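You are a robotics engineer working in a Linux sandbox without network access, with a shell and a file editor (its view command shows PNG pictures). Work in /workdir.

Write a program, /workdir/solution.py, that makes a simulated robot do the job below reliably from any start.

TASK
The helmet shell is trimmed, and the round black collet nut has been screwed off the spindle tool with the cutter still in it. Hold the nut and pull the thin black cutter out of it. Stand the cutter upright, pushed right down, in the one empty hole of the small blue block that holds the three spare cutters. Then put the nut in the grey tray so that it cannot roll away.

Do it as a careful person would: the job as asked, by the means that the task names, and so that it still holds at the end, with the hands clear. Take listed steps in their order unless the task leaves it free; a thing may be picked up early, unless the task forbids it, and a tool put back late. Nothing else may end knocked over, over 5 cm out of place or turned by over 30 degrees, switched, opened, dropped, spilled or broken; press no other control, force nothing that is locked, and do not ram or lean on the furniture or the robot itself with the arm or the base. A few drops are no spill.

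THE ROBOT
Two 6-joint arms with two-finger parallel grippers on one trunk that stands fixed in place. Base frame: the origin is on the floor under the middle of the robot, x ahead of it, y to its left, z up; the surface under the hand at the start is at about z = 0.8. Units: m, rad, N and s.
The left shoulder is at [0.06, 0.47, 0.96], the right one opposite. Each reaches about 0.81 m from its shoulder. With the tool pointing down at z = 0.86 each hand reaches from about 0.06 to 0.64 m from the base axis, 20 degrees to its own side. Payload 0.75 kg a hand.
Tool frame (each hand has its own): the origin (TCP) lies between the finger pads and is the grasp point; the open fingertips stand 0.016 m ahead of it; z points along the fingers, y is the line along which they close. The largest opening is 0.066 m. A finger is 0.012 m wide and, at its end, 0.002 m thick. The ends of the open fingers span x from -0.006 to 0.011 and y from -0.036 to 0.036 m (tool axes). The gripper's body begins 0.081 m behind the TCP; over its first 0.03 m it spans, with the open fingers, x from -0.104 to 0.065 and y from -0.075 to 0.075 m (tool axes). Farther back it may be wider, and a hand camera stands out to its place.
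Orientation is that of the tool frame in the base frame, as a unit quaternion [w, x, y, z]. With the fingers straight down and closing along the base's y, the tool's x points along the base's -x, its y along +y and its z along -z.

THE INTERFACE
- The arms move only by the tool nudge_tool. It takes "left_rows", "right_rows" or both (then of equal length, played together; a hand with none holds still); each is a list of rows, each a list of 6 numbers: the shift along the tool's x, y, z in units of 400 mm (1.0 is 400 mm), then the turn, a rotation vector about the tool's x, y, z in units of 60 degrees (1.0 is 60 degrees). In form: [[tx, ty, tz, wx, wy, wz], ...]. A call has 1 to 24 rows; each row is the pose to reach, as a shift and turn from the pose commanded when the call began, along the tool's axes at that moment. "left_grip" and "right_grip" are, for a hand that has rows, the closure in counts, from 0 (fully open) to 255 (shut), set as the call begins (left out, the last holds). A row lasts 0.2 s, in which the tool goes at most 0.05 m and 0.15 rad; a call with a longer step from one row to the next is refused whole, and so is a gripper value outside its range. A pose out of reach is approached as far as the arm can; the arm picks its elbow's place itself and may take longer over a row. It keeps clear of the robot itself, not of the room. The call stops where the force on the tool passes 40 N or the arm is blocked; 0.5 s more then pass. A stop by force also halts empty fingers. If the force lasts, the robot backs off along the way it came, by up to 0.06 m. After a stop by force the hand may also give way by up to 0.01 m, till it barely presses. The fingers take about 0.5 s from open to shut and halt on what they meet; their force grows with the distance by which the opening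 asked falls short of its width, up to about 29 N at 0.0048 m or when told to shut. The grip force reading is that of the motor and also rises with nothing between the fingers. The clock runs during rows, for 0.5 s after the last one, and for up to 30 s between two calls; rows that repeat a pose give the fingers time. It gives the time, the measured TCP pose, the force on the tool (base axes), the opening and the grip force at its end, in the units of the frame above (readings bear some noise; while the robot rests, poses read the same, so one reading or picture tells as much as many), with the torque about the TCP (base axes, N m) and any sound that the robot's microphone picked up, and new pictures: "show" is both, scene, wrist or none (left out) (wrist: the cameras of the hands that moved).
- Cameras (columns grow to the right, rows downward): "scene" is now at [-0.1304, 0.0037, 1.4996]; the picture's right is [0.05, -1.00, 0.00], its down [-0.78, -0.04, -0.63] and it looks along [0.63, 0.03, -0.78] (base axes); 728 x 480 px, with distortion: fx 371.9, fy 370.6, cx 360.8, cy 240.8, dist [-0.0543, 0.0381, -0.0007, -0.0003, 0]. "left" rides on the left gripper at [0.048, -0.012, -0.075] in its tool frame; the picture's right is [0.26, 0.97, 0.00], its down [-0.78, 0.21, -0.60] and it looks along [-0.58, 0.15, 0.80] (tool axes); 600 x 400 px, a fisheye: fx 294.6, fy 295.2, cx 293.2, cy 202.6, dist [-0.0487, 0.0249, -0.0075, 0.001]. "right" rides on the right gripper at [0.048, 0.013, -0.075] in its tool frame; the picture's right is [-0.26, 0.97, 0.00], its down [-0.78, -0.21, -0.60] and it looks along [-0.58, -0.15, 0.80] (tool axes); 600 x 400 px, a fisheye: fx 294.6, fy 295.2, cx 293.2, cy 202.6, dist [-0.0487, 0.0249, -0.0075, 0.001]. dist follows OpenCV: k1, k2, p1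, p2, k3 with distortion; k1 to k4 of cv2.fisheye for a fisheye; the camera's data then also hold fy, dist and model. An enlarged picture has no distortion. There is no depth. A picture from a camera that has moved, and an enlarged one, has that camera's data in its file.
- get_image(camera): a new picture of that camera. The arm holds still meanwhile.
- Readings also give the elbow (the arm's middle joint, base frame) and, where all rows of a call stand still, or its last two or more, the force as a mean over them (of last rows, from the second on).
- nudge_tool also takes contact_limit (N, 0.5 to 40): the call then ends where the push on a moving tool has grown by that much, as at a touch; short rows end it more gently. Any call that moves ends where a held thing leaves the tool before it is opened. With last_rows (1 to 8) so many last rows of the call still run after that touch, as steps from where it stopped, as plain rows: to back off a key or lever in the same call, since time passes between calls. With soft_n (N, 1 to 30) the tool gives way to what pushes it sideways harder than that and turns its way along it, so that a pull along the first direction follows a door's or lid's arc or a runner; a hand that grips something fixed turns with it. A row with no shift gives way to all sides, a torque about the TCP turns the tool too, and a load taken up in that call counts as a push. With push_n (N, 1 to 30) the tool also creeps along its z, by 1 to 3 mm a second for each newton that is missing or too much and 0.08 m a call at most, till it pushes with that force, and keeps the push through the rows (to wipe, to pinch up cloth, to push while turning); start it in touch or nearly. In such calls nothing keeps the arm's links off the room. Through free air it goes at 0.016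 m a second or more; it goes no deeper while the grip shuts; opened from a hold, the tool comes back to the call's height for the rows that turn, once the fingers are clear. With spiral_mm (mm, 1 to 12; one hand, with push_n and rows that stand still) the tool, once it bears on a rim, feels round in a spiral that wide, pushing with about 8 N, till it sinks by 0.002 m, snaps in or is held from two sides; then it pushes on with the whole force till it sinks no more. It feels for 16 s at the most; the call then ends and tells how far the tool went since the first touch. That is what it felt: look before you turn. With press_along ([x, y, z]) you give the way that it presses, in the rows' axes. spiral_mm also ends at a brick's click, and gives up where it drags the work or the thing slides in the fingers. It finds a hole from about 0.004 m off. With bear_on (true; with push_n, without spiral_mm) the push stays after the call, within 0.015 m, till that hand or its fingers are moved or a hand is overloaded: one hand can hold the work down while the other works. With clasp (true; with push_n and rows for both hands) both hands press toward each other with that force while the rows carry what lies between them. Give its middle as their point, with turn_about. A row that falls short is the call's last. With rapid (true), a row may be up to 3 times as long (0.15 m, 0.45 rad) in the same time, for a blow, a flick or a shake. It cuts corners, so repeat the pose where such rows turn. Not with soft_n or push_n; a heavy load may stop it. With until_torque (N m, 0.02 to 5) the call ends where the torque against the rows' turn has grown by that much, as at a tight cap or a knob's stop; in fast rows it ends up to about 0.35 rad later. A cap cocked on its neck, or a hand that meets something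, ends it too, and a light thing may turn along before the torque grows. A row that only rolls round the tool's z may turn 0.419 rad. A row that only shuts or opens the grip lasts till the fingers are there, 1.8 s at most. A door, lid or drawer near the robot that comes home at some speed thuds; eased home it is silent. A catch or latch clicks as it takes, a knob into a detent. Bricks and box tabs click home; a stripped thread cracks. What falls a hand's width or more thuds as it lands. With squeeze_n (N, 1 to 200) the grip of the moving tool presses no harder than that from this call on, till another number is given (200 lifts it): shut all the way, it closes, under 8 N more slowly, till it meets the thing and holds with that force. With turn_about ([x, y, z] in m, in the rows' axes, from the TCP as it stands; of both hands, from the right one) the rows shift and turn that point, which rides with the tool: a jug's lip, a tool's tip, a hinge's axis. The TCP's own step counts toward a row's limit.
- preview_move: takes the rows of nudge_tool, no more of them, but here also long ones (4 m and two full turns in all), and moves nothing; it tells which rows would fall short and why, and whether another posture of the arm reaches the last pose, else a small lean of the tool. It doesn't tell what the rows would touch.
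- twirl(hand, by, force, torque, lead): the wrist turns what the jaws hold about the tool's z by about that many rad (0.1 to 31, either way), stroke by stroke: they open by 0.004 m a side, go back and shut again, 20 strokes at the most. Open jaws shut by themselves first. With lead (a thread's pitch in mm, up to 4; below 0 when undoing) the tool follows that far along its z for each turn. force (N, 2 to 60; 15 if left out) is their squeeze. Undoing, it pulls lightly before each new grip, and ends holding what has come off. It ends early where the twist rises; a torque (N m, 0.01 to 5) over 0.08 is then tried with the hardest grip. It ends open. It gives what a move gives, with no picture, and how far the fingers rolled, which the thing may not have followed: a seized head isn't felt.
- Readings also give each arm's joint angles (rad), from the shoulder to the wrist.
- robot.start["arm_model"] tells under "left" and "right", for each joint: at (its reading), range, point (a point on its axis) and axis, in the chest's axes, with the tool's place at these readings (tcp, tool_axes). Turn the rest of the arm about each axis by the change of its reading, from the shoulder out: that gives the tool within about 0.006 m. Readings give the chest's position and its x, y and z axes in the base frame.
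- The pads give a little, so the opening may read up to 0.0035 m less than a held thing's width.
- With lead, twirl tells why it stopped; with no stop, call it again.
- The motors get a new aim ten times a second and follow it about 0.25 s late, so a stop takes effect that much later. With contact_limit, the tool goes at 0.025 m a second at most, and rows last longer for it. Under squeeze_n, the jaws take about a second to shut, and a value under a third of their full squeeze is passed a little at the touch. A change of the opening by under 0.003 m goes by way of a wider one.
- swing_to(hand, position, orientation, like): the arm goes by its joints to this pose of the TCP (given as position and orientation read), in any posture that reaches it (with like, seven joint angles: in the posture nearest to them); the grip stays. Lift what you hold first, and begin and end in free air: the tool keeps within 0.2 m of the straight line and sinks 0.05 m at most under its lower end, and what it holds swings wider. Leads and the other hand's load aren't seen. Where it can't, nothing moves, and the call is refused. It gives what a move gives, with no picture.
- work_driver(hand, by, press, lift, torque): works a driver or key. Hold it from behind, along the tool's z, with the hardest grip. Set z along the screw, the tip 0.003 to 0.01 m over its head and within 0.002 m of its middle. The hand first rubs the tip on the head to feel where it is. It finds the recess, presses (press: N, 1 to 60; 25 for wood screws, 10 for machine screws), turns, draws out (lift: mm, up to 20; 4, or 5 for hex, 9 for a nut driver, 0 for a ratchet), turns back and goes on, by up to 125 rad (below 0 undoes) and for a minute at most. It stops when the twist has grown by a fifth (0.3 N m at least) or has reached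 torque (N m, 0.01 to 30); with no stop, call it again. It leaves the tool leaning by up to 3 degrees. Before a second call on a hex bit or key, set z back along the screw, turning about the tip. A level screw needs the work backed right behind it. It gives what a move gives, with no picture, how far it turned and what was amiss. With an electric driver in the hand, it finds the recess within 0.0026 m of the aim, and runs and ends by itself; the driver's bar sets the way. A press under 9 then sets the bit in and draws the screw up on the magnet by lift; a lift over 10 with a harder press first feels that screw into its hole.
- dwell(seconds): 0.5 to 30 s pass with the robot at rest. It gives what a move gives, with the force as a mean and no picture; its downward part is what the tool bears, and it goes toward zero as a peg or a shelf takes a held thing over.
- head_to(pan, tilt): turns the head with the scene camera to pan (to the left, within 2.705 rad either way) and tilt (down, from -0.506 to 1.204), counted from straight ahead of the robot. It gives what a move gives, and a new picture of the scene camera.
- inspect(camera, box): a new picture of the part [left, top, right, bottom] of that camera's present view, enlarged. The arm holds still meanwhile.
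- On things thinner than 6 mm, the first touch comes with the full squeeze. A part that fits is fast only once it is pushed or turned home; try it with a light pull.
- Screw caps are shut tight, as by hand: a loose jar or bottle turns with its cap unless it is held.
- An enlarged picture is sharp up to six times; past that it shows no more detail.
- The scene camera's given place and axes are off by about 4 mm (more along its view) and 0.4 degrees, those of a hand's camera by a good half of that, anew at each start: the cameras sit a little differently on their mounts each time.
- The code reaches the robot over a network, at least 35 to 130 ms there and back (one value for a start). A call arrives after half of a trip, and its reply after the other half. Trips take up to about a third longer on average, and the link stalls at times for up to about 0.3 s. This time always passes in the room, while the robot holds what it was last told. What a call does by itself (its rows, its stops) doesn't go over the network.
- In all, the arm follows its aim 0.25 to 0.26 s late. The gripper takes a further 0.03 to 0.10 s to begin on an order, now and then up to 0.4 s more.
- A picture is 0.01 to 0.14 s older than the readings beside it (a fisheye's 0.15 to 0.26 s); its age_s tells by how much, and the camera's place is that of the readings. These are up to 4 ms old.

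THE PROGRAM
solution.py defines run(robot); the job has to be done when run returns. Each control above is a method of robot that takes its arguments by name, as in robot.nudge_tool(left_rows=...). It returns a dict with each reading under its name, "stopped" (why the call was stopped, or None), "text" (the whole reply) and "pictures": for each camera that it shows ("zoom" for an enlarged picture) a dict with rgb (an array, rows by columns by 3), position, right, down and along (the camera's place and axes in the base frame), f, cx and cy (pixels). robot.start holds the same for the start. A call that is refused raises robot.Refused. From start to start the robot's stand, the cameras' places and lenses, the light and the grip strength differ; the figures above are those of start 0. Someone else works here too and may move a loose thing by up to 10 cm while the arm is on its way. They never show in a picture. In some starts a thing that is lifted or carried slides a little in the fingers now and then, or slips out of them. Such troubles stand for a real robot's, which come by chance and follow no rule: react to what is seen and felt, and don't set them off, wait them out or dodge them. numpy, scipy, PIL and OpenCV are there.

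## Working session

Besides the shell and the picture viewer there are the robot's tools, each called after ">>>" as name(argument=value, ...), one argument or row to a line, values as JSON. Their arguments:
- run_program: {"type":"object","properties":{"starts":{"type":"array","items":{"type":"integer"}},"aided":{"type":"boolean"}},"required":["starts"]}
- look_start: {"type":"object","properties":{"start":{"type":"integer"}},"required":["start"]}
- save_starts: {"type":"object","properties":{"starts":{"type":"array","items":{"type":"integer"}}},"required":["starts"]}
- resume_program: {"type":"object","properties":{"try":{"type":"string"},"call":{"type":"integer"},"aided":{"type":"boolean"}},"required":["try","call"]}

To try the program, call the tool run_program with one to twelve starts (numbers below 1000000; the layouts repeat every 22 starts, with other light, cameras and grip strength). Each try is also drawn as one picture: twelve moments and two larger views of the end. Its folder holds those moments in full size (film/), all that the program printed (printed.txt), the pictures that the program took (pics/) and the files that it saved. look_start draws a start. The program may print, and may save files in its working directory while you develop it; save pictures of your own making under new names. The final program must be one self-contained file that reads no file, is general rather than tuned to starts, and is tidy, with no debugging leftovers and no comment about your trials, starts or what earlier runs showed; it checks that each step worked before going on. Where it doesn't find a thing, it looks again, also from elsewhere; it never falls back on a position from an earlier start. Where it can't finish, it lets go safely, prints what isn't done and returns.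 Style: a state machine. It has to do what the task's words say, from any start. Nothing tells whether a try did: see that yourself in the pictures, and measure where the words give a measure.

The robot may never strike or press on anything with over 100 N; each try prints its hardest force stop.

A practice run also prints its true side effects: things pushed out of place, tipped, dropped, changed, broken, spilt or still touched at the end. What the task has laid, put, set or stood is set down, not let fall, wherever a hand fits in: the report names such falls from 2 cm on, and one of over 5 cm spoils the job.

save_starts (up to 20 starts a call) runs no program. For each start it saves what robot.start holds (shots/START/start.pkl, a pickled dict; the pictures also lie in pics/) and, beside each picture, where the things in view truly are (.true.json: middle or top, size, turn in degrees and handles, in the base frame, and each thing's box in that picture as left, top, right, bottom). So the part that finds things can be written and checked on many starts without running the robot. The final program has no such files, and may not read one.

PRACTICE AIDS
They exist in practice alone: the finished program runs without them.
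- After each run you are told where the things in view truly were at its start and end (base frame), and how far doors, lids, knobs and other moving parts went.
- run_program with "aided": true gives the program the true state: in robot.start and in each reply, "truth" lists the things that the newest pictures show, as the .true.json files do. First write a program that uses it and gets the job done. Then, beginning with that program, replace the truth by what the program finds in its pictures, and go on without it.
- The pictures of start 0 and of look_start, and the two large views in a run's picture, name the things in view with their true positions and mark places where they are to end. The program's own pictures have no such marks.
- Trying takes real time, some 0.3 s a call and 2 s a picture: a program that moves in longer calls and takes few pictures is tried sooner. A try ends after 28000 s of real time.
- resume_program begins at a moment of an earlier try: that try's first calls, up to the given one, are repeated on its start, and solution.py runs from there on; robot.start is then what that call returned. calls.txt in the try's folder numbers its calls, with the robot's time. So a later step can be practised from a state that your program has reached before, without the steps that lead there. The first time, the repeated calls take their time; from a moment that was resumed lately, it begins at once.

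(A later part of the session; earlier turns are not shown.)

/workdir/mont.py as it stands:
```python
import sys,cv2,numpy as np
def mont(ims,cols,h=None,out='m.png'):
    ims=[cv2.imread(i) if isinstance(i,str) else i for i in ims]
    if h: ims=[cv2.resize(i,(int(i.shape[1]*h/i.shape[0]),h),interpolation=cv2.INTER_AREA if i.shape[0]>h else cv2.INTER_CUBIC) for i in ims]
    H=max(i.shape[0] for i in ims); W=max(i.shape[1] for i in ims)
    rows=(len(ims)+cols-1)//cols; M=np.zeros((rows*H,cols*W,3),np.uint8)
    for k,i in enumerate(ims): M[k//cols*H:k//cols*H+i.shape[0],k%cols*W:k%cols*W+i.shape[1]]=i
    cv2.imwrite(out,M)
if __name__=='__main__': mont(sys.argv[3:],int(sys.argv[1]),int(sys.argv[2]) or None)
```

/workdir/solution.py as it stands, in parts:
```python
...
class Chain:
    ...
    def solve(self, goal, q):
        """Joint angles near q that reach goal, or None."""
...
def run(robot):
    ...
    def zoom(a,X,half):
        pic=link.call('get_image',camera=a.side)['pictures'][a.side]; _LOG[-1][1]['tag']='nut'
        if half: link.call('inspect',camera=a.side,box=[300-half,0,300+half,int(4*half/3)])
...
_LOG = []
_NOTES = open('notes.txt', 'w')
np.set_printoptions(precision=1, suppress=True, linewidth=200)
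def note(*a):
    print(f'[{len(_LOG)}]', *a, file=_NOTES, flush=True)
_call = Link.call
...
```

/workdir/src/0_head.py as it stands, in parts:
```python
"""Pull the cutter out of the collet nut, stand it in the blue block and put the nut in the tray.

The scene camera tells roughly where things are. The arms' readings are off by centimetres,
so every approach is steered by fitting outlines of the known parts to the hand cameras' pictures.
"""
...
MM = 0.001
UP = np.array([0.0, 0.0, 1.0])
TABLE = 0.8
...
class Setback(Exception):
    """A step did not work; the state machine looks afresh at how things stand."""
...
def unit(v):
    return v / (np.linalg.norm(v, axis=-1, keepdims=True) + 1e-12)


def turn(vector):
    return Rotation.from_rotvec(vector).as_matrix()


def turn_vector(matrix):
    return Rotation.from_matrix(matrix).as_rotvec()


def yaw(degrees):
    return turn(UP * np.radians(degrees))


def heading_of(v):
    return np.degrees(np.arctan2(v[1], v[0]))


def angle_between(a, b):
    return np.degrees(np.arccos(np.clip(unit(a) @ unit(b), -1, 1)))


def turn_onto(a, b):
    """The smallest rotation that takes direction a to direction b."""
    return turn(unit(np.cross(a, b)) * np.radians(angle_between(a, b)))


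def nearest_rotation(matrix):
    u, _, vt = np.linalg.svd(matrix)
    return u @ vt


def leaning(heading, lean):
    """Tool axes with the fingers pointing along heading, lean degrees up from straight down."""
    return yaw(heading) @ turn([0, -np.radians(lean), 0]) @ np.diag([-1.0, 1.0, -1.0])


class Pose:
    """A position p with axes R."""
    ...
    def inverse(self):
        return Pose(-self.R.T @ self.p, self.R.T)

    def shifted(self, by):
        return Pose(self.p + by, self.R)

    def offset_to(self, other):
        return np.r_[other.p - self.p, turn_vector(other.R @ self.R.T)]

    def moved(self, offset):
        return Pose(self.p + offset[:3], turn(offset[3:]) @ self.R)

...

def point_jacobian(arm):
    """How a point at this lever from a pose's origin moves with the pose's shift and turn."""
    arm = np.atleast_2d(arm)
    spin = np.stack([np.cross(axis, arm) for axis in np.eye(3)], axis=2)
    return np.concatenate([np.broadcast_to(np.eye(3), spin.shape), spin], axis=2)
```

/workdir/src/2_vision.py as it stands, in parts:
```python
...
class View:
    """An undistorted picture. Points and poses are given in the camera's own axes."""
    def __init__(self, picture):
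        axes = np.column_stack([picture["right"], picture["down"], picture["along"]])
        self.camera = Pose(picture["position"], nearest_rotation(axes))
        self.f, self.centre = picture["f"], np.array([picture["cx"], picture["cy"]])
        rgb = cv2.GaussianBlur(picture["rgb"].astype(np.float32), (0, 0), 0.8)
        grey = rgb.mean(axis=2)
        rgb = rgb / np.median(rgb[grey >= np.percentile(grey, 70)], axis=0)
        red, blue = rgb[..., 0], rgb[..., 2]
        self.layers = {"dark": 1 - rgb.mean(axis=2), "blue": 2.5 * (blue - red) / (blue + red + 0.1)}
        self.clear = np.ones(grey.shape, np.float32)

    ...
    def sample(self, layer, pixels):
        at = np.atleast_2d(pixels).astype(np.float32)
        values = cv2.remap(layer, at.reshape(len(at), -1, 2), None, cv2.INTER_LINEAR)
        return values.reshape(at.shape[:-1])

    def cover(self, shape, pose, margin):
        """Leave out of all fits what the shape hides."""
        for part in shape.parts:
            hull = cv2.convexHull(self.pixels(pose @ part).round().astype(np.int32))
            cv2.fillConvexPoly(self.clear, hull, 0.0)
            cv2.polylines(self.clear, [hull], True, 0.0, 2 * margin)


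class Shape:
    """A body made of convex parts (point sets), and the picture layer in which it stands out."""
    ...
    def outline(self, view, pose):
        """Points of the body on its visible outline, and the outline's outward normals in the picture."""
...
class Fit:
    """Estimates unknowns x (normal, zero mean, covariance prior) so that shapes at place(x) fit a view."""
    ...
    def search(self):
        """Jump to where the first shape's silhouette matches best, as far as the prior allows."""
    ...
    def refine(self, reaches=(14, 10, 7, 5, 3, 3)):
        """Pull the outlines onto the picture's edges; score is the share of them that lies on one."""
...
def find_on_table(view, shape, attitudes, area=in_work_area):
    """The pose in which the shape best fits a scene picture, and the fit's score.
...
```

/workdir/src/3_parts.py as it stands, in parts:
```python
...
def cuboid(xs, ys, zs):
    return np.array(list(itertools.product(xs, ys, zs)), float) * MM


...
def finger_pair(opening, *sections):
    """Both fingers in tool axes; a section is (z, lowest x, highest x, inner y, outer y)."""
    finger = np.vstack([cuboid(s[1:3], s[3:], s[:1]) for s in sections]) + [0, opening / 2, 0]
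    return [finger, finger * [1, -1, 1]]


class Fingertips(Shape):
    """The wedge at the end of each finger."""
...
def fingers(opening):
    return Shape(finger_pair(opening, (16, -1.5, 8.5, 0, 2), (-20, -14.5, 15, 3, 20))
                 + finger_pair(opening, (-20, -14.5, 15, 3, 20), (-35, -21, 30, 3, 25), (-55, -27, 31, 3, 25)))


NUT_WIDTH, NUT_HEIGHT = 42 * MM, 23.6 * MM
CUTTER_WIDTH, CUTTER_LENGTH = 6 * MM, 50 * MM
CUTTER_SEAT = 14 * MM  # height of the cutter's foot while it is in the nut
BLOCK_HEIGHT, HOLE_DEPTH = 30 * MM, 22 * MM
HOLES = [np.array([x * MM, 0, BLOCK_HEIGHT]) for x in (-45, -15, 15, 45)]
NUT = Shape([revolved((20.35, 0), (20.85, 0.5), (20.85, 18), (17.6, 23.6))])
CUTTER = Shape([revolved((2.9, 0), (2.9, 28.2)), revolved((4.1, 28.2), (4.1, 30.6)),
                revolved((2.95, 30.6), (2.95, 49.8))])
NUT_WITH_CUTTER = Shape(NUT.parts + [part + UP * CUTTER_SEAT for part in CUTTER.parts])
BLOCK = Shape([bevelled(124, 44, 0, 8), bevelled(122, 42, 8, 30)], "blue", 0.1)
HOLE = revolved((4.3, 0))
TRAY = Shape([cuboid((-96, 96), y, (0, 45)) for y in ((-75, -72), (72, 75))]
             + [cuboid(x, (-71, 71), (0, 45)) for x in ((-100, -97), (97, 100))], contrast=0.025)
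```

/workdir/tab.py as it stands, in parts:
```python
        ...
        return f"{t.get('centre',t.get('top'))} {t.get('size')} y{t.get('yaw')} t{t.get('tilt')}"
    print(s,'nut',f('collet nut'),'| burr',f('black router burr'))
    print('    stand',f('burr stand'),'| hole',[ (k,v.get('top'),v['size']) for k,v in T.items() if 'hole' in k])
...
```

```bash
cd /workdir && cat > src/1_arm.py <<'EOF'
# ---------------------------------------------------------------- arms

class Link:
    """The robot's controls, remembering the newest readings."""

    def __init__(self, robot):
        self.robot = robot
        self.readings = robot.start

    def call(self, control, **arguments):
        try:
            reply = getattr(self.robot, control)(**arguments)
        except self.robot.Refused as refusal:
            raise Setback(f"{control} was refused: {refusal}") from refusal
        if "left_position" in reply:
            self.readings = reply
        return reply


class Chain:
    """Kinematics of one arm, from the model that the robot gives."""

    def __init__(self, start, side):
        model = start["arm_model"][side]
        chest = Pose(start["chest position"], np.array(start["chest axes"], float).T)
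        self.joints = [i for i, (low, high) in enumerate(model["range"]) if high > low]
        self.home = np.array(model["at"])[self.joints]
        self.limits = np.array(model["range"])[self.joints]
        self.points = chest @ np.array(model["point"])[self.joints]
        self.axes = unit(np.array(model["axis"])[self.joints] @ chest.R.T)
        self.tool = chest @ Pose(model["tcp"], nearest_rotation(np.array(model["tool_axes"]).T))
        self.shoulder = self.points[1]
        self.wrist = self.tool.inverse() @ self.points[4]

    def forward(self, q):
        """The tool's pose and Jacobian at joint angles q."""
        frame, axes, points = Pose(np.zeros(3)), [], []
        for R, axis, point in zip(turn(self.axes * (q - self.home)[:, None]), self.axes, self.points):
            axes.append(frame.R @ axis)
            points.append(frame @ point)
            frame = frame @ Pose(point - R @ point, R)
        tool = frame @ self.tool
        return tool, np.vstack([np.cross(axes, tool.p - np.array(points)).T, np.array(axes).T])

    def pose(self, q):
        return self.forward(q)[0]

    def bring(self, point, goal, q):
        """q with waist, shoulder and elbow changed so that a point of the tool is at goal, or None."""
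        for _ in range(25):
            tool, J = self.forward(q)
            error = goal - tool @ point
            if np.abs(error).max() < 2e-5:
                return q
            step = np.linalg.solve(J[:3, :3] + np.cross(J[3:, :3].T, tool.R @ point).T, error)
            q = q + np.r_[step * min(1.0, 0.4 / np.abs(step).max()), 0, 0, 0]
        return None

    def posture(self, goal):
        """Joint angles for goal with the elbow up and the wrist bent forward, or None."""
        q = self.bring(self.wrist, goal @ self.wrist, np.r_[self.home[:3], 0, 0, 0])
        if q is None:
            return None
        tool, J = self.forward(q)
        roll, pitch = J[3:, 3], J[3:, 4]
        frame = np.column_stack([roll, pitch, np.cross(roll, pitch)])
        q[3:] = Rotation.from_matrix(frame.T @ goal.R @ tool.R.T @ frame).as_euler("XYX")
        return q if self.slack(q) > 0 else None

    def slack(self, q):
        """How far q is from the nearest joint limit, stretched elbow or straight wrist (rad)."""
        return min((q - self.limits[:, 0]).min(), (self.limits[:, 1] - q).min(), q[2] - 0.3, q[4] - 0.05)


class Arm:
    """Moves one hand in true coordinates, allowing for joint friction and for errors of the readings."""

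    FRICTION_BAND = np.array([3.0, 17.0, 7.0, 3.0, 4.0, 3.0]) * 1e-3
    ENCODER_STEP = 1.6e-3
    BIAS_SPREAD = np.r_[np.radians([1.5, 1.5, 1.5, 3.5, 3.0, 3.0]), 8 * MM, 8 * MM, 4 * MM]
    BIAS_DRIFT = np.r_[np.radians([0.2, 0.2, 0.3, 1.2, 1.2, 1.2]), 4 * MM, 4 * MM, 3 * MM]
    FULL_OPENING = 0.066

    def __init__(self, link, side):
        self.link, self.side = link, side
        self.chain = Chain(link.readings, side)
        self.command = self.angles()
        self.bias = np.zeros(9)  # true minus read: six joint angles, then a shift
        self.doubt()

    def doubt(self):
        """Take the bias as unknown again."""
        self.bias_cov = np.diag(self.BIAS_SPREAD ** 2)
        self.last_fix = self.angles()

    def reading(self, name):
        return self.link.readings[f"{self.side}_{name}"]

    @property
    def opening(self):
        return self.reading("opening")

    def angles(self):
        return np.array(self.reading("joint angles"))[self.chain.joints]

    def true_pose(self, q, bias):
        return self.chain.pose(q + bias[:6]).shifted(bias[6:])

    def pose(self):
        """Where the tool is believed to be truly."""
        return self.true_pose(self.angles(), self.bias)

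    def posture(self, goal):
        return self.chain.posture(goal.shifted(-self.bias[6:]))

    def reaches(self, goal, slack=0.2):
        q = self.posture(goal)
        return q is not None and self.chain.slack(q) > slack

    def play(self, commands, **options):
        """Command a series of joint angles, as rows relative to the present command."""
        origin = self.chain.pose(self.command).inverse()
        steps = [origin @ self.chain.pose(q) for q in commands]
        rows = [np.r_[s.p / 0.4, turn_vector(s.R) / np.radians(60)].tolist() for s in steps]
        reply = self.link.call("nudge_tool", **{f"{self.side}_rows": rows}, **options)
        self.command = self.angles() if reply["stopped"] else commands[-1]
        if reply["stopped"]:
            raise Setback(f"the {self.side} arm was stopped: {reply['stopped']}")

    def plan(self, goal, speed):
        """Motor angles for each row: the TCP goes straight to goal while the wrist's joints turn evenly."""
        begin, end = self.angles() + self.bias[:6], self.posture(goal)

        def path(parts):
            q, first, last = begin, self.chain.pose(begin).p, self.chain.pose(end).p
            for t in parts:
                q = np.r_[q[:3], begin[3:] + t * (end - begin)[3:]]
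                q = self.chain.bring(np.zeros(3), first + t * (last - first), q)
                if q is None:
                    raise Setback(f"the {self.side} hand has no straight way to {goal.p.round(3)}")
                yield q

        if end is None:
            raise Setback(f"the {self.side} hand cannot reach {goal.p.round(3)}")
        tenths = [self.chain.pose(q) for q in path(np.linspace(0, 1, 11))]
        steps = np.array([a.offset_to(b) for a, b in zip(tenths, tenths[1:])])
        rows = 10 * max(np.linalg.norm(steps[0, :3]) / (0.2 * speed), np.linalg.norm(steps[:, 3:], axis=1).max() / 0.09)
        t = np.linspace(0, 1, int(1.35 * rows) + 2)[1:]
        return np.array(list(path(t + t * t * (1 - t)))) - self.bias[:6]

    def move(self, goal, speed=0.15, rest=0):
        """Go to goal; each joint's command leads it by the friction that it has to overcome."""
        path = self.plan(goal, speed)
        path = np.vstack([path] + [path[-1]] * rest)
        band = self.FRICTION_BAND
        for part in np.array_split(path, int(np.ceil(len(path) / 24))):
            begin = anchor = self.angles()
            lead, commands = np.clip(self.command - begin, -1.5 * band, 1.5 * band), []
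            for q in part:
                moving = np.abs(q - anchor) > self.ENCODER_STEP
                way = np.sign(q - anchor)
                lead = np.where(moving & (lead * way < 0.7 * band), way * band, lead)
                anchor = np.where(moving, q, anchor)
                commands.append(q + lead)
            self.play(commands)
            travelled = np.ptp(np.vstack([begin, part]), axis=0) > 0.08
            self.command = np.where(travelled, self.angles() + np.sign(lead) * band, self.command)

    def settle(self, goal, within=1.5 * MM, speed=0.06, tries=3):
        """Move to goal and make small corrections till the hand is there."""
        for _ in range(tries):
            self.move(goal, speed, rest=2)
            if np.linalg.norm(self.pose().p - goal.p) < within:
                return

    def lower(self, goal, step=3 * MM):
        """Sink step by step to goal, from straight above it; tell whether something held the hand up."""
        height = self.pose().p[2] - goal.p[2]
        for left in np.linspace(height, 0, int(np.ceil(abs(height) / step)) + 1)[1:]:
            self.move(goal.shifted(UP * left), 0.03)
            if self.pose().p[2] - goal.p[2] - left > 4 * MM:
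                return True
        return False

    def press(self, shift, speed=0.03):
        """Shift the command only; against something solid this loads the soft joints."""
        count = int(np.ceil(np.linalg.norm(shift) / (0.2 * speed)))
        step = np.linalg.solve(self.chain.forward(self.angles())[1], np.r_[shift, 0, 0, 0]) / count
        self.play([self.command + step * (i + 1) for i in range(count)])

    def relax(self):
        """Take the load off the joints, so that the hand stays where it is."""
        q = self.angles()
        self.play([q + (self.command - q) * part for part in (0.75, 0.5, 0.25, 0.0)])

    def grip(self, opening):
        closure = int(round(255 * (1 - opening / self.FULL_OPENING)))
        self.play([self.command] * 3, **{f"{self.side}_grip": closure})

    def holds(self, width):
        return width - 4.5 * MM < self.opening < width + 3 * MM


EOF
cat > src/4_hand.py <<'EOF'
# ---------------------------------------------------------------- hands with their cameras

PINCH = np.array([3, 0, 8]) * MM  # where things are taken between the pads, in tool axes


def pinching(point, heading, lean):
    R = leaning(heading, lean)
    return Pose(point - R @ PINCH, R)


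def backed(pose, back, up=0.0):
    return pose.shifted(UP * up - pose.axis * back)


def webbed(corners):
    """Points along all lines between the corners of a convex part."""
    lines = [np.linspace(a, b, int(np.linalg.norm(a - b) / (14 * MM)) + 2) for a, b in itertools.combinations(corners, 2)]
    return np.vstack(lines)


def clearance(points, obstacles):
    """The least distance from the points to any obstacle, each a pose and a box's points."""
    least = np.inf
    for pose, box in obstacles:
        local = pose.inverse() @ points
        outside = np.maximum(box.min(axis=0) - local, local - box.max(axis=0))
        least = min(least, (np.linalg.norm(outside.clip(0), axis=1) + outside.max(axis=1).clip(None, 0)).min())
    return least


class Hand(Arm):
    """An arm that corrects its readings by looking at parts whose place is known."""

    def __init__(self, link, side):
        super().__init__(link, side)
        self.lens = link.readings["pictures"][side]
        self.mount = self.pose().inverse() @ View(self.lens).camera
        y = self.mount.p[1] / MM
        body = [cuboid((-18, 28), (-75, 75), (-103, -75)), cuboid((-38, 30), (-30, 30), (-210, -86)),
                cuboid((-117, -63), (-23, 23), (-138, -95)), cuboid((40, 62), (y - 12, y + 12), (-96, -76))]
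        self.body = np.vstack([webbed(part) for part in body])

    def hull(self, opening):
        """Points all over the hand, in tool axes."""
        pair = finger_pair(opening, (16, -1.5, 8.5, 0, 2), (-20, -14.5, 15, 3, 20), (-55, -27, 31, 3, 25))
        return np.vstack([self.body] + [webbed(finger) for finger in pair])

    def look(self, points, margin=25):
        """An enlarged picture of these points (tool axes)."""
        seen = self.mount.inverse() @ points
        angle = np.arctan2(np.linalg.norm(seen[:, :2], axis=1), seen[:, 2])
        pixels = unit(seen[:, :2]) * angle[:, None] * self.lens["f"] + [self.lens["cx"], self.lens["cy"]]
        size = np.array(self.lens["rgb"].shape[1::-1])
        low = np.clip(pixels.min(axis=0) - margin, size * [0.1, 0], size * 0.7)
        high = np.clip(pixels.max(axis=0) + margin, low + 60, size * [0.9, 1])
        box = [int(v) for v in np.r_[low, high]]
        return View(self.link.call("inspect", camera=self.side, box=box)["pictures"]["zoom"])

    def look_past_fingers(self, points, margin=25):
        view = self.look(points, margin)
        view.cover(fingers(self.opening), self.mount.inverse(), int(view.f / 80))
        return view

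    def calibrate_camera(self):
        """Find how the camera truly sits on the hand, from the outline of the open fingers."""
        tips = Fingertips(self.opening)
        view = self.look(tips.points[tips.points[:, 2] > 0], 50)
        fit = Fit(view, [tips], lambda x: self.mount.shifted(x).inverse(), np.eye(3) * (2.5 * MM) ** 2)
        fit.refine((30, 22, 16, 10, 7, 5, 3))
        dev_fit('tips', self, fit)
        if fit.score > 0.6:
            self.mount = self.mount.shifted(fit.x)
        return fit.score > 0.6

    def sight(self, name, shapes, pose, view=None):
        """Find the shapes, which should be at pose, and correct the arm's bias to agree with them."""
        q = self.angles()
        if view is None:
            unsure = np.sqrt(np.trace(self.bias_cov[:6, :6])) > 0.05 or np.linalg.norm(q - self.last_fix) > 0.5
            view = self.look_past_fingers(self.pose().inverse() @ pose @ shapes[0].points, 70 if unsure else 25)
        travel = np.clip(np.linalg.norm(q - self.last_fix), 0.02, 1.0)
        prior = block_diag(self.bias_cov + np.diag(self.BIAS_DRIFT ** 2) * travel, np.radians(0.7) ** 2)

        def place(x):
            camera = self.true_pose(q, self.bias + x[:9]) @ self.mount
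            return camera.inverse() @ pose.moved(np.r_[0, 0, 0, 0, 0, x[9]])

        fit = Fit(view, shapes, place, prior).search().refine()
        dev_fit(name, self, fit)
        if fit.score < 0.55 or fit.surprise > 6:
            raise Setback(f"the {name} is not where it was seen")
        self.bias, self.bias_cov, self.last_fix = self.bias + fit.x[:9], fit.cov[:9, :9], q


EOF
cat > src/5_task.py <<'EOF'
# ---------------------------------------------------------------- the job

NUT_GRIP = 14 * MM     # height on the nut at which it is taken
CUTTER_GRIP = 43 * MM  # and on the cutter, by its flutes
NARROW = 16 * MM       # opening for the cutter
HOLD_LEAN, PULL_LEAN = 52, 50
GOOD_CLEARANCE = 25 * MM
ORIGIN = Pose(np.zeros(3))
FURNITURE = [(ORIGIN, cuboid((600, 900), (-600, 600), (800, 940))), (ORIGIN, cuboid((640, 900), (-600, 600), (800, 1200))),
             (ORIGIN, cuboid((-100, 210), (-600, 600), (800, 835)))]


def flat(count):
    """Poses on the table, turned in so many steps through half a circle."""
    return [Pose(UP * TABLE, yaw(180 * i / count)) for i in range(count)]


class Job:
    """The state machine. Each state is a method that does one step, checks it and returns the next state."""

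    def __init__(self, robot):
        self.link = Link(robot)
        self.left, self.right = Hand(self.link, "left"), Hand(self.link, "right")
        self.nut = self.block = self.tray = self.hole = None
        self.held = None  # the cutter's pose in the left hand's tool axes
        self.stance = None

    # ------------------------------------------------------------ choosing poses

    def obstacles(self):
        spares = [(self.block, cuboid((-5, 5), (-5, 5), (0, 28)) + at) for at in HOLES if at is not self.hole]
        return FURNITURE + spares + [(self.block, BLOCK.points)] + [(self.tray, wall) for wall in TRAY.parts]

    def room(self, hand, pose, opening):
        """The hand's clearance at pose and on its way there, as far as more is of any use."""
        hull = hand.hull(opening)
        points = np.vstack([backed(pose, back) @ hull for back in (0, 0.03, 0.06)])
        return min(GOOD_CLEARANCE, clearance(points, self.obstacles()))

    def approaches(self, hand, point, lean):
        """Poses that take the nut at point with this lean, the roomiest first, each with its merit."""
        natural = heading_of(point - hand.chain.shoulder)
        rated = []
        for aside in range(-60, 61, 10):
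            pose = pinching(point, natural + aside, lean)
            if hand.reaches(pose) and hand.reaches(backed(pose, 0.12)):
                rated.append((self.room(hand, pose, hand.FULL_OPENING) - abs(aside) * 0.03 * MM, pose))
        return sorted(rated, key=lambda entry: -entry[0])

    def plan_transfer(self, goal):
        """The hand and its two poses for taking the nut from where it stands to goal."""
        options = []
        for hand, lean in itertools.product((self.right, self.left), (15, 22, 30, 38, 46)):
            ends = [self.approaches(hand, point + UP * NUT_GRIP, lean) for point in (self.nut.p, goal)]
            if all(ends):
                merit = min(end[0][0] for end in ends) - abs(lean - 28) * 0.1 * MM - (hand is self.left) * 3 * MM
                options.append((merit, hand, ends[0][0][1], ends[1][0][1]))
        if not options or max(option[0] for option in options) < -2 * MM:
            raise Setback("no hand can get at the nut")
        return max(options, key=lambda option: option[0])[1:]

    def pulling_poses(self, spot, heading):
        return (pinching(spot + UP * NUT_GRIP, heading + 150, HOLD_LEAN),
                pinching(spot + UP * (CUTTER_SEAT + CUTTER_GRIP), heading, PULL_LEAN))

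    def rate_stance(self, spot):
        """The best clearance for both hands about a nut at spot, and the left hand's heading for it."""
        best = (-np.inf, None)
        for heading in (-25, -35, -15, -45):
            hold, pull = self.pulling_poses(spot, heading)
            merit = min(self.room(self.right, hold, Arm.FULL_OPENING), self.room(self.left, pull, NARROW))
            if merit > best[0] and all(hand.reaches(backed(pose, back, up), 0.15) for back, up in ((0, 0), (0.11, 0.03))
                                       for hand, pose in ((self.right, hold), (self.left, pull))):
                best = (merit, heading)
        return best

    def find_work_spot(self):
        """A place near the nut with room for both hands."""
        spots = [np.array([x, y, TABLE]) for x in (0.31, 0.34, 0.37) for y in np.arange(-0.08, 0.17, 0.03)]
        return max(spots, key=lambda spot: self.rate_stance(spot)[0] - 0.03 * np.linalg.norm(spot - self.nut.p))

    # ------------------------------------------------------------ motions

    def park(self, hand):
        side = 1 if hand is self.left else -1
        pose = hand.pose()
        if pose.p[2] < TABLE + 0.11:
            hand.move(backed(pose, 0.04), 0.08)
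            hand.move(backed(pose, 0.05, max(0.0, TABLE + 0.09 - pose.p[2])))
        hand.move(Pose([0.27, side * 0.33, 1.03], leaning(0, 10)))

    def close_in(self, hand, grasp, shape, near):
        """Go to near before the grasp pose, steering by the sight of the nut."""
        hand.move(backed(grasp, 0.11, 0.03), rest=2)
        hand.sight("nut", [shape], self.nut)
        hand.move(backed(grasp, near), 0.1, rest=2)
        hand.sight("nut", [shape], self.nut)

    def take_nut(self, hand, grasp, shape):
        hand.grip(hand.FULL_OPENING)
        self.close_in(hand, grasp, shape, 0.055)
        hand.settle(grasp)
        hand.grip(0)
        if not hand.holds(NUT_WIDTH):
            raise Setback("the fingers missed the nut")
        tool = hand.pose()
        self.nut = Pose(tool @ ((tool.inverse() @ self.nut.p) * [1, 0, 1]))

    def carry_nut(self, hand, goal):
        """Carry the nut to just above goal, no higher than the things on the way ask for."""
        begin = hand.pose()
        points = np.vstack([hand.hull(NUT_WIDTH), begin.inverse() @ self.nut @ NUT.points])
        way = np.vstack([begin.moved(begin.offset_to(goal) * t) @ points for t in np.linspace(0, 1, 9)])
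        lift = next((h for h in (0.015, 0.045, 0.06) if clearance(way + UP * h, self.obstacles()) > 12 * MM), 0.075)
        hand.move(begin.shifted(UP * lift), 0.06)
        hand.move(goal.shifted(UP * lift), 0.1, rest=2)
        if not hand.holds(NUT_WIDTH):
            raise Setback("the nut has slipped out")

    def set_down(self, hand, goal):
        hand.move(goal.shifted(UP * 7 * MM), 0.06)
        if not hand.lower(goal.shifted(-UP * 15 * MM)):
            raise Setback("the nut met nothing to stand on")
        hand.relax()
        hand.grip(hand.FULL_OPENING)

    def sight_cutter(self, view, spread):
        """Find how the cutter sits between the left hand's fingers."""
        hand, held = self.left, self.held
        pivot = Pose(held @ (UP * CUTTER_GRIP), held.R)

        def in_tool(x):
            return pivot.moved(x) @ Pose(-UP * CUTTER_GRIP)

        prior = np.diag([spread * MM, 0.4 * MM, spread * MM, 0.015, 0.04 * spread, 0.015]) ** 2
        fit = Fit(view, [CUTTER], lambda x: hand.mount.inverse() @ in_tool(x), prior).search().refine()
        dev_fit('cutter', hand, fit)
        if fit.score < 0.5:
            raise Setback("the cutter is not seen in the fingers")
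        self.held = in_tool(fit.x)

    def over_hole(self, heading, height):
        """The left hand's pose that holds the cutter upright with its foot so high above the hole."""
        R = leaning(heading, PULL_LEAN)
        R = turn_onto(R @ self.held.axis, UP) @ R
        return Pose(self.block @ self.hole + UP * height - R @ self.held.p, R)

    def foot(self):
        """Where the held cutter's foot is, from the hole's mouth."""
        return self.left.pose() @ self.held.p - self.block @ self.hole

    def sight_hole(self, margin):
        """Find both the held cutter and the block in one picture."""
        hand = self.left
        block = hand.pose().inverse() @ self.block
        view = hand.look_past_fingers(np.vstack([block @ BLOCK.points, self.held.p]), margin)
        self.sight_cutter(view, 1.0)
        view.cover(CUTTER, hand.mount.inverse() @ self.held, 3)
        hand.sight("block", [BLOCK, Shape([HOLE + self.hole])], self.block, view)

    # ------------------------------------------------------------ states

    def prepare(self):
        for hand in (self.left, self.right):
            self.park(hand)
            if not hand.calibrate_camera():
                raise Setback("the fingertips are not seen")
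        self.link.call("head_to", pan=0.0, tilt=0.88)
        return self.survey

    def survey(self):
        view = View(self.link.call("inspect", camera="scene", box=[160, 110, 560, 370])["pictures"]["zoom"])
        to_camera = view.camera.inverse()
        self.block, block_score = find_on_table(view, BLOCK, flat(12))
        self.tray, tray_score = find_on_table(view, TRAY, flat(12))
        self.nut, nut_score = find_on_table(view, NUT, flat(1))
        blue = [view.sample(view.layers["blue"], view.pixels(to_camera @ self.block @ (at + UP * np.linspace(8, 16, 5)[:, None] * MM))).mean()
                for at in HOLES]
        self.hole = HOLES[int(np.argmax(blue))]
        note('survey', block_score, tray_score, nut_score, self.nut.p * 1e3, np.array(blue) * 100, self.block @ self.hole * 1e3)
        return self.fetch_nut

    def fetch_nut(self):
        spot = self.find_work_spot()
        hand, take, put = self.plan_transfer(spot)
        note('fetch', hand.side, spot * 1e3, self.rate_stance(spot), describe(take), describe(put))
        self.take_nut(hand, take, NUT_WITH_CUTTER)
        in_tool = hand.pose().inverse() @ self.nut.p
        self.carry_nut(hand, put)
        self.set_down(hand, put)
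        self.nut = Pose(np.r_[(hand.pose() @ in_tool)[:2], TABLE])
        note('put', self.nut.p * 1e3, (hand.pose() @ in_tool) * 1e3)
        hand.move(backed(hand.pose(), 0.06), 0.08)
        hand.move(backed(put, 0.1, 0.04))
        return self.pull_cutter

    def pull_cutter(self):
        left, right = self.left, self.right
        hold, pull = self.pulling_poses(self.nut.p, self.rate_stance(self.nut.p)[1])
        right.move(backed(hold, 0.11, 0.05))
        left.grip(NARROW)
        self.close_in(left, pull, NUT_WITH_CUTTER, 0.045)
        left.move(backed(pull, 0.11, 0.02))
        self.take_nut(right, hold, NUT_WITH_CUTTER)
        right.press(-UP * 15 * MM)
        note('held', right.opening, (right.pose().p - hold.p) * 1e3)
        pull = Pose(np.r_[self.nut.p[:2] - hold.p[:2] - (hold.R @ PINCH)[:2] + pull.p[:2], pull.p[2]], pull.R)
        left.move(backed(pull, 0.03), 0.08)
        left.settle(pull, speed=0.04)
        dev_picture('left'); dev_picture('right')
        left.grip(0)
        note('pinched', left.opening, (left.pose().p - pull.p) * 1e3)
        if not left.holds(CUTTER_WIDTH):
            raise Setback("the fingers missed the cutter")
        self.held = left.pose().inverse() @ Pose(np.r_[self.nut.p[:2], TABLE + CUTTER_SEAT])
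        for _ in range(12):
            left.press(UP * 6 * MM)
            note('pull', (left.pose().p - pull.p) * 1e3, (right.pose().p - hold.p) * 1e3, left.reading('force'), right.reading('force'), left.opening)
            if left.pose().p[2] - pull.p[2] - (right.pose().p[2] - hold.p[2]) > 16 * MM:
                break
        dev_picture('left')
        left.move(pull.shifted(UP * 26 * MM), 0.05)
        left.move(pull.shifted(UP * 26 * MM - yaw(heading_of(pull.axis))[:, 0] * 0.04), 0.08)
        right.relax()
        right.grip(right.FULL_OPENING)
        self.park(right)
        return self.stand_cutter

    def stand_cutter(self):
        hand = self.left
        heading = (heading_of(self.block.R[:, 1]) + 90) % 180 - 90
        ahead = yaw(heading)[:, 0]
        hand.move(self.over_hole(heading, 0.015).shifted(-ahead * 0.07), 0.1, rest=2)
        self.sight_cutter(hand.look_past_fingers(self.held @ CUTTER.points), 2.0)
        note('held', self.held.p * 1e3, self.held.axis * 100)
        self.sight_hole(50)
        hand.settle(self.over_hole(heading, 7 * MM))
        for attempt in range(4):
            self.sight_hole(15)
            note('foot', self.foot() * 1e3, 'held', self.held.p * 1e3, self.held.axis * 100)
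            hand.settle(self.over_hole(heading, 3 * MM), 0.8 * MM, tries=2)
            note('foot', self.foot() * 1e3)
            stopped = hand.lower(self.over_hole(heading, -HOLE_DEPTH - 8 * MM))
            note('lowered', stopped, self.foot() * 1e3, hand.reading('force'))
            dev_picture('left')
            if self.foot()[2] < -6 * MM:
                break
            hand.settle(self.over_hole(heading, 7 * MM))
        for _ in range(3):
            hand.press(-UP * 6 * MM)
            note('pressed', self.foot() * 1e3, hand.reading('force'))
        hand.relax()
        hand.grip(NARROW)
        hand.move(backed(hand.pose(), 0.04), 0.05)
        dev_picture('left')
        self.park(hand)
        return self.stow_nut

    def stow_nut(self):
        hand, take, put = self.plan_transfer(self.tray.p + UP * 3 * MM)
        note('stow', hand.side, describe(take), describe(put))
        self.take_nut(hand, take, NUT)
        self.carry_nut(hand, put)
        dev_picture(hand.side)
        self.set_down(hand, put)
        self.park(hand)
        return None


def run(robot):
    job = Job(robot)
    state = job.prepare
    while state:
        state = state()
EOF
cat > src/dev.py <<'EOF'


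# ================= development only
import pickle as _pickle, time as _time, traceback as _tb
_LOG = []
_NOTES = open('notes.txt', 'w')
np.set_printoptions(precision=1, suppress=True, linewidth=200)
def note(*a):
    print(f'[{len(_LOG)}]', *[round(x, 3) if isinstance(x, float) else x for x in a], file=_NOTES, flush=True)
def describe(pose):
    return f'({pose.p * 1e3} h{heading_of(pose.axis):.0f} l{angle_between(pose.axis, -UP):.0f})'
_call = Link.call
_LINK = []
def _logged(self, control, **k):
    _LINK[:] = [self]
    r = _call(self, control, **k); _LOG.append((control, k, r))
    if r.get('stopped'): note('STOPPED', r['stopped'])
    return r
Link.call = _logged
def dev_picture(camera):
    r = _LINK[0].call('get_image', camera=camera)
    note('pic', camera, [(t['name'][-6:], t['centre'], t.get('tilt')) for t in r.get('truth', []) if t['name'] in ('collet nut', 'black router burr')])
def dev_fit(name, hand, fit):
    x = fit.x
    note('fit', hand.side if hand else '', name, f'{fit.score:.2f} s{fit.surprise:.1f}', *((np.degrees(x[:6]), x[6:9] * 1e3) if len(x) == 10 else (x[:3] * 1e3, np.degrees(x[3:]))))
    rgb = [r for c, k, r in _LOG if c == 'inspect'][-1]['pictures']['zoom']['rgb']
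    im = (rgb[..., ::-1] * (0.7 + 0.3 * fit.view.clear[..., None])).astype(np.uint8).copy()
    for sh in fit.shapes:
        for u in fit.view.pixels(fit.place(x) @ sh.outline(fit.view, fit.place(x))[0]):
            cv2.circle(im, tuple(int(v) for v in np.round(u * 8)), 5, (0, 0, 255), -1, cv2.LINE_AA, 3)
    cv2.putText(im, f'{len(_LOG)} {name} {fit.score:.2f}', (5, 25), 0, 0.8, (0, 0, 255), 2)
    cv2.imwrite(f'fit_{len(_LOG):03d}_{name}.jpg', im)
_run = run
def run(robot):
    try:
        _run(robot)
    except Exception:
        print(_tb.format_exc()[-600:])
    finally:
        _pickle.dump((robot.start, _LOG), open('log.pkl', 'wb'))
EOF
python3 - <<'EOF'
s=open('/workdir/src/2_vision.py').read()
s=s.replace('"dark": 1 - rgb.mean(axis=2)','"dark": 1 - (rgb[..., 1] + 2 * blue) / 3')
open('/workdir/src/2_vision.py','w').write(s)
s=open('/workdir/src/0_head.py').read()
i=s.index('def point_jacobian'); s=s[:i]
open('/workdir/src/0_head.py','w').write(s)
EOF
cat > build.sh <<'EOF'
cd /workdir; cat src/0_head.py src/1_arm.py src/2_vision.py src/3_parts.py src/4_hand.py src/5_task.py src/dev.py > solution.py
EOF
sh build.sh; cat > b7.py <<'EOF'
import os,time; os.makedirs('/tmp/w',exist_ok=True); src=open('/workdir/solution.py').read(); os.chdir('/tmp/w'); exec(src)
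import pickle
for s in(0,1,4):
    start=pickle.load(open(f'/workdir/shots/{s}/start.pkl','rb'))
    class R: pass
    r=R(); r.start=start; j=Job(r)
    for y0 in [(0,-0.05,0.05)[(0,1,4).index(s)]]:
        j.nut=Pose([0.47,y0,0.8]); j.block=Pose([0.45,y0+0.17,0.8],yaw(90)); j.tray=Pose([0.45,y0-0.19,0.8],yaw(90)); j.hole=HOLES[0]
        t=time.time(); spot=j.find_work_spot(); print(spot*1e3,j.rate_stance(spot),time.time()-t)
        t=time.time(); h,a,b=j.plan_transfer(spot); print(h.side,describe(a),describe(b),j.room(h,a,0.066),time.time()-t)
        j.nut=Pose(spot); h,a,b=j.plan_transfer(j.tray.p); print(h.side,describe(a),describe(b),j.room(h,b,0.066))
        print(np.abs(h.chain.pose(h.posture(a)).offset_to(a)*1e3))
EOF
python3 b7.py
```

```text
[340. 100. 800.] (0.025, -35) 1.413527011871338
right ([469.9  -0.2 822.5] h69 l22) ([339.9  99.8 822.5] h64 l22) 0.025 1.4752962589263916
right ([339.9  99.8 822.5] h64 l22) ([ 449.8 -190.   822.5] h-4 l22) 0.024852916105794754
[0. 0. 0. 0. 0. 0.]
[370.  10. 800.] (0.025, -15) 1.4055159091949463
right ([469.9 -50.2 822.5] h66 l22) ([369.9   9.8 822.5] h57 l22) 0.025 1.4956867694854736
right ([369.9   9.8 822.5] h57 l22) ([ 449.8 -240.   822.5] h1 l22) 0.025
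[0. 0. 0. 0. 0. 0.]
[310.  70. 800.] (np.float64(0.02484449987544639), -45) 1.4110908508300781
left ([469.   51.  822.4] h-46 l30) ([309.5  71.3 822.4] h-68 l30) 0.025 1.5522127151489258
right ([309.9  69.8 822.5] h65 l22) ([ 449.8 -140.   822.5] h0 l22) 0.025
[0. 0. 0. 0. 0. 0.]
```

```bash
cd /workdir && sed -i 's/^GOOD_CLEARANCE = 25/GOOD_CLEARANCE = 20/' src/5_task.py && sh build.sh && python3 b7.py
```

```text
[340.  70. 800.] (0.02, -25) 1.36590576171875
right ([469.9  -0.2 822.5] h49 l22) ([339.9  69.8 822.5] h63 l22) 0.02 1.6103317737579346
right ([339.9  69.8 822.5] h63 l22) ([ 449.8 -190.   822.5] h6 l22) 0.02
[0. 0. 0. 0. 0. 0.]
[370.  10. 800.] (0.02, -15) 1.3890831470489502
right ([469.8 -50.2 822.5] h46 l22) ([369.9   9.8 822.5] h57 l22) 0.02 1.5761921405792236
right ([369.9   9.8 822.5] h57 l22) ([ 449.8 -240.   822.5] h11 l22) 0.02
[0. 0. 0. 0. 0. 0.]
[340. 130. 800.] (0.02, -35) 1.3923773765563965
right ([468.7  49.5 822.4] h22 l30) ([339.4 128.7 822.4] h65 l30) 0.018193608179451943 1.3758912086486816
right ([339.4 128.7 822.4] h65 l30) ([ 448.6 -140.   822.4] h0 l30) 0.01866271154516495
[0. 0. 0. 0. 0. 0.]
```

>>> run_program(
  starts=[0],
  aided=true,
)

```text
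start 0: the program ran to its end; ended at 164 s after 117 calls; force stops 0; side effects: none; picture: runs/010_start0/film.png
truly, at the start (base frame, m): collet nut middle [0.47, 0.0, 0.812], turned -90.0 degrees; black router burr middle [0.47, 0.0, 0.839], turned -90.0 degrees; fourth burr stand hole top [0.45, 0.125, 0.808], turned -90.0 degrees; scrap tray middle [0.45, -0.19, 0.822], turned -90.0 degrees; thick router burr middle [0.45, 0.155, 0.833], turned -90.0 degrees; slim router burr middle [0.45, 0.185, 0.833], turned -90.0 degrees; burr stand middle [0.45, 0.17, 0.815], turned -90.0 degrees; medium router burr middle [0.45, 0.215, 0.833], turned -90.0 degrees; toggle clamp lever middle [0.629, -0.297, 0.917], turned to -0.0 degrees (shut 0.0, open 62.0); spindle tool middle [0.69, 0.141, 0.867], turned 0.0 degrees
truly, at the end (base frame, m): collet nut middle [0.449, -0.184, 0.816], turned -139.0 degrees; black router burr middle [0.455, 0.121, 0.833], turned -61.0 degrees; fourth burr stand hole top [0.455, 0.122, 0.808], turned -89.0 degrees; scrap tray middle [0.45, -0.191, 0.822], turned -90.0 degrees; medium router burr middle [0.453, 0.212, 0.833], turned -89.0 degrees; slim router burr middle [0.454, 0.182, 0.833], turned -89.0 degrees; thick router burr middle [0.454, 0.152, 0.833], turned -89.0 degrees; burr stand middle [0.454, 0.167, 0.815], turned -89.0 degrees; toggle clamp lever middle [0.629, -0.297, 0.917], turned to -0.0 degrees (shut 0.0, open 62.0)
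truly, parts that move: toggle clamp lever turns from 0 (shut) to 62 (open) degrees: -0 at the start, -0 to -0 on the way, -0 at the end; toggle clamp arm turns from -1 (shut) to 100 (open) degrees: 0 at the start, 0 to 0 on the way, 0 at the end
```

```bash
cd /workdir && cat runs/010_start0/notes.txt; ls runs/010_start0
```

```text
[2] fit left tips 0.93 s1.1 [-0.3  1.1  2.5] []
[4] fit right tips 0.95 s0.7 [ 1.2 -0.2 -1.2] []
[6] survey 0.989 0.92 0.971 [468.4   4.2 800. ] [ 49.2 -21.5 -11.3 -24.4] [449. 130. 830.]
[6] fetch right [340.  70. 800.] (0.02, -25) ([468.3   4.1 822.5] h49 l22) ([339.9  69.8 822.5] h63 l22)
[9] fit right nut 0.79 s1.7 [ 1.5  0.2 -0.2 -3.5 -0.8 -2.1] [-1.1  5.9 -0. ]
[11] fit right nut 0.79 s0.7 [-0.  -0.1  0.1  0.2 -0.1 -0.2] [0.3 0.  0.7]
[24] put [343.  70. 800.] [343.   70.  800.1]
[30] fit left nut 0.73 s0.4 [-0.  -0.   0.  -0.8 -0.1 -1. ] [1.2 0.2 0.3]
[32] fit left nut 0.75 s0.3 [-0.  -0.1  0.1 -0.  -0.3 -0. ] [ 0.1 -0.4  0.7]
[36] fit right nut 0.88 s0.8 [ 0.1  0.   0.1 -0.7 -0.2  0.8] [ 2.6 -1.8  0.7]
[38] fit right nut 0.64 s0.7 [-0.1  0.1  0.   0.3 -0.1  0. ] [-1.8 -0.9  0.2]
[43] held 0.041 [ 0.5  1.  -0.6]
[46] pic left [('et nut', [0.344, 0.07, 0.812], 0), ('r burr', [0.344, 0.07, 0.839], 0)]
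[47] pic right [('et nut', [0.344, 0.07, 0.812], 0), ('r burr', [0.344, 0.07, 0.839], 0)]
[48] pinched 0.005 [ 1.4  0.9 -0.5]
[49] pull [ 1.3  1.1 -0.6] [ 1.1  1.5 -1.4] [0.8, 4.9, -2.0] [-7.5, -9.4, 12.3] 0.005
[50] pull [1.2 1.  0.1] [ 1.8  2.1 -0.9] [3.3, -1.8, -8.4] [-6.9, -7.4, 12.0] 0.005
[51] pull [ 0.3  2.9 -0.6] [-0.4  3.6 -1.5] [4.0, -4.0, -12.8] [-8.3, -7.0, 11.8] 0.005
[52] pull [-0.   2.7  6.4] [-0.4  3.6 -1.5] [1.0, -3.0, -9.0] [-7.6, -7.2, 12.0] 0.005
[53] pull [-0.8  3.4 12.9] [-0.4  3.6 -1.5] [-1.1, 1.0, -8.5] [-6.9, -6.5, 11.6] 0.005
[54] pull [-1.1  2.9 17.8] [-0.4  3.6 -1.5] [-0.7, 0.3, -9.6] [-7.5, -6.1, 12.0] 0.005
[55] pic left [('et nut', [0.343, 0.072, 0.812], 0), ('r burr', [0.342, 0.072, 0.858], 1)]
[65] fit left cutter 0.63 s2.6 [-0.2  0.9 -1.7] [ 0.2  4.1 -0.2]
[65] held [37.7 -0.6 30.7] [-80.8   0.3 -59. ]
[66] fit left cutter 0.66 s1.1 [-0.1 -0.   0.4] [-0.2 -1.9  0.3]
[66] fit left block 0.81 s2.8 [ 0.   0.3  0.  -1.5  0.4  1.7] [-4.5  4.5 -0.6]
[70] fit left cutter 1.00 s2.3 [0.  0.3 0.5] [ 0.2 -5.  -0.2]
[70] fit left block 0.82 s0.9 [ 0.  -0.1 -0.  -0.4 -0.2  0.2] [-0.9  0.9 -0.6]
[70] foot [3.1 3.1 4.9] held [34.3 -0.3 35.6] [-73.1   0.  -68.3]
[72] foot [ 0.7 -0.2  4.3]
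[83] lowered True [  1.3  -1.2 -21.4] [0.0, -0.1, 12.1]
[84] pic left [('et nut', [0.343, 0.072, 0.812], 0), ('r burr', [0.453, 0.123, 0.833], 2)]
[85] pressed [  2.8  -1.6 -21.5] [-0.8, 0.6, 16.1]
[86] pressed [  4.4  -3.4 -21.6] [-2.1, -0.6, 19.8]
[87] pressed [  5.6  -4.  -22.1] [-2.9, -0.6, 23.7]
[91] pic left [('et nut', [0.343, 0.072, 0.812], 0), ('r burr', [0.455, 0.121, 0.833], 0)]
[94] stow right ([343.2  69.9 822.5] h62 l22) ([ 445.5 -183.6  825.5] h7 l22)
[98] fit right nut 0.75 s0.8 [-0.1  0.1 -0.1 -0.1  0.8 -0.2] [-2.   1.4  1.5]
[100] fit right nut 0.57 s0.6 [ 0.1 -0.   0.1  0.2 -0.1 -0.2] [ 2.2 -1.2 -0.4]
[107] pic right [('et nut', [0.449, -0.181, 0.881], 2), ('r burr', [0.455, 0.121, 0.833], 0)]
calls.txt
film
film.png
fit_002_tips.jpg
fit_004_tips.jpg
fit_009_nut.jpg
fit_011_nut.jpg
fit_030_nut.jpg
fit_032_nut.jpg
fit_036_nut.jpg
fit_038_nut.jpg
fit_065_cutter.jpg
fit_066_block.jpg
fit_066_cutter.jpg
fit_070_block.jpg
fit_070_cutter.jpg
fit_098_nut.jpg
fit_100_nut.jpg
log.pkl
notes.txt
pics
printed.txt
solution.py
```

View /workdir/runs/010_start0/film.png

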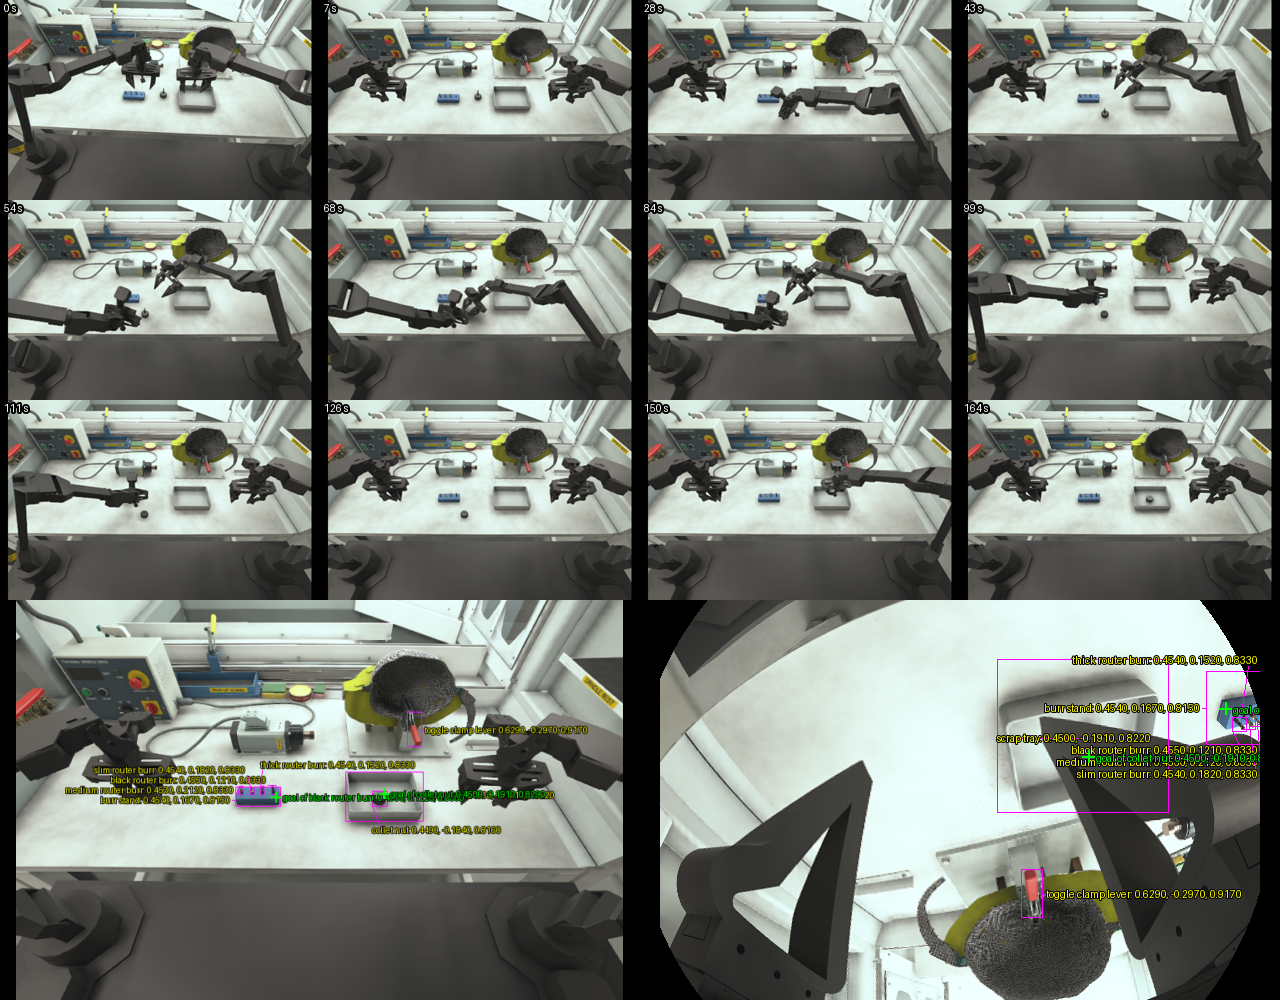

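```bash
cd /workdir && d=runs/010_start0; python3 mont.py 4 450 $d/fit_011* $d/fit_032* $d/fit_038* $d/fit_100* $d/fit_065* $d/fit_066_cutter* $d/fit_070_cutter* $d/fit_070_block*; ls $d/pics/*.png | xargs -n1 basename | tr '\n' ' '
```

```text
000_left.png 000_right.png 000_scene.png 002_zoom.png 005_zoom.png 006_scene.png 007_zoom.png 011_zoom.png 013_zoom.png 037_zoom.png 039_zoom.png 044_zoom.png 046_zoom.png 056_left.png 057_right.png 066_left.png 079_zoom.png 080_zoom.png 085_zoom.png 101_left.png 109_left.png 118_zoom.png 120_zoom.png 129_right.png 
```

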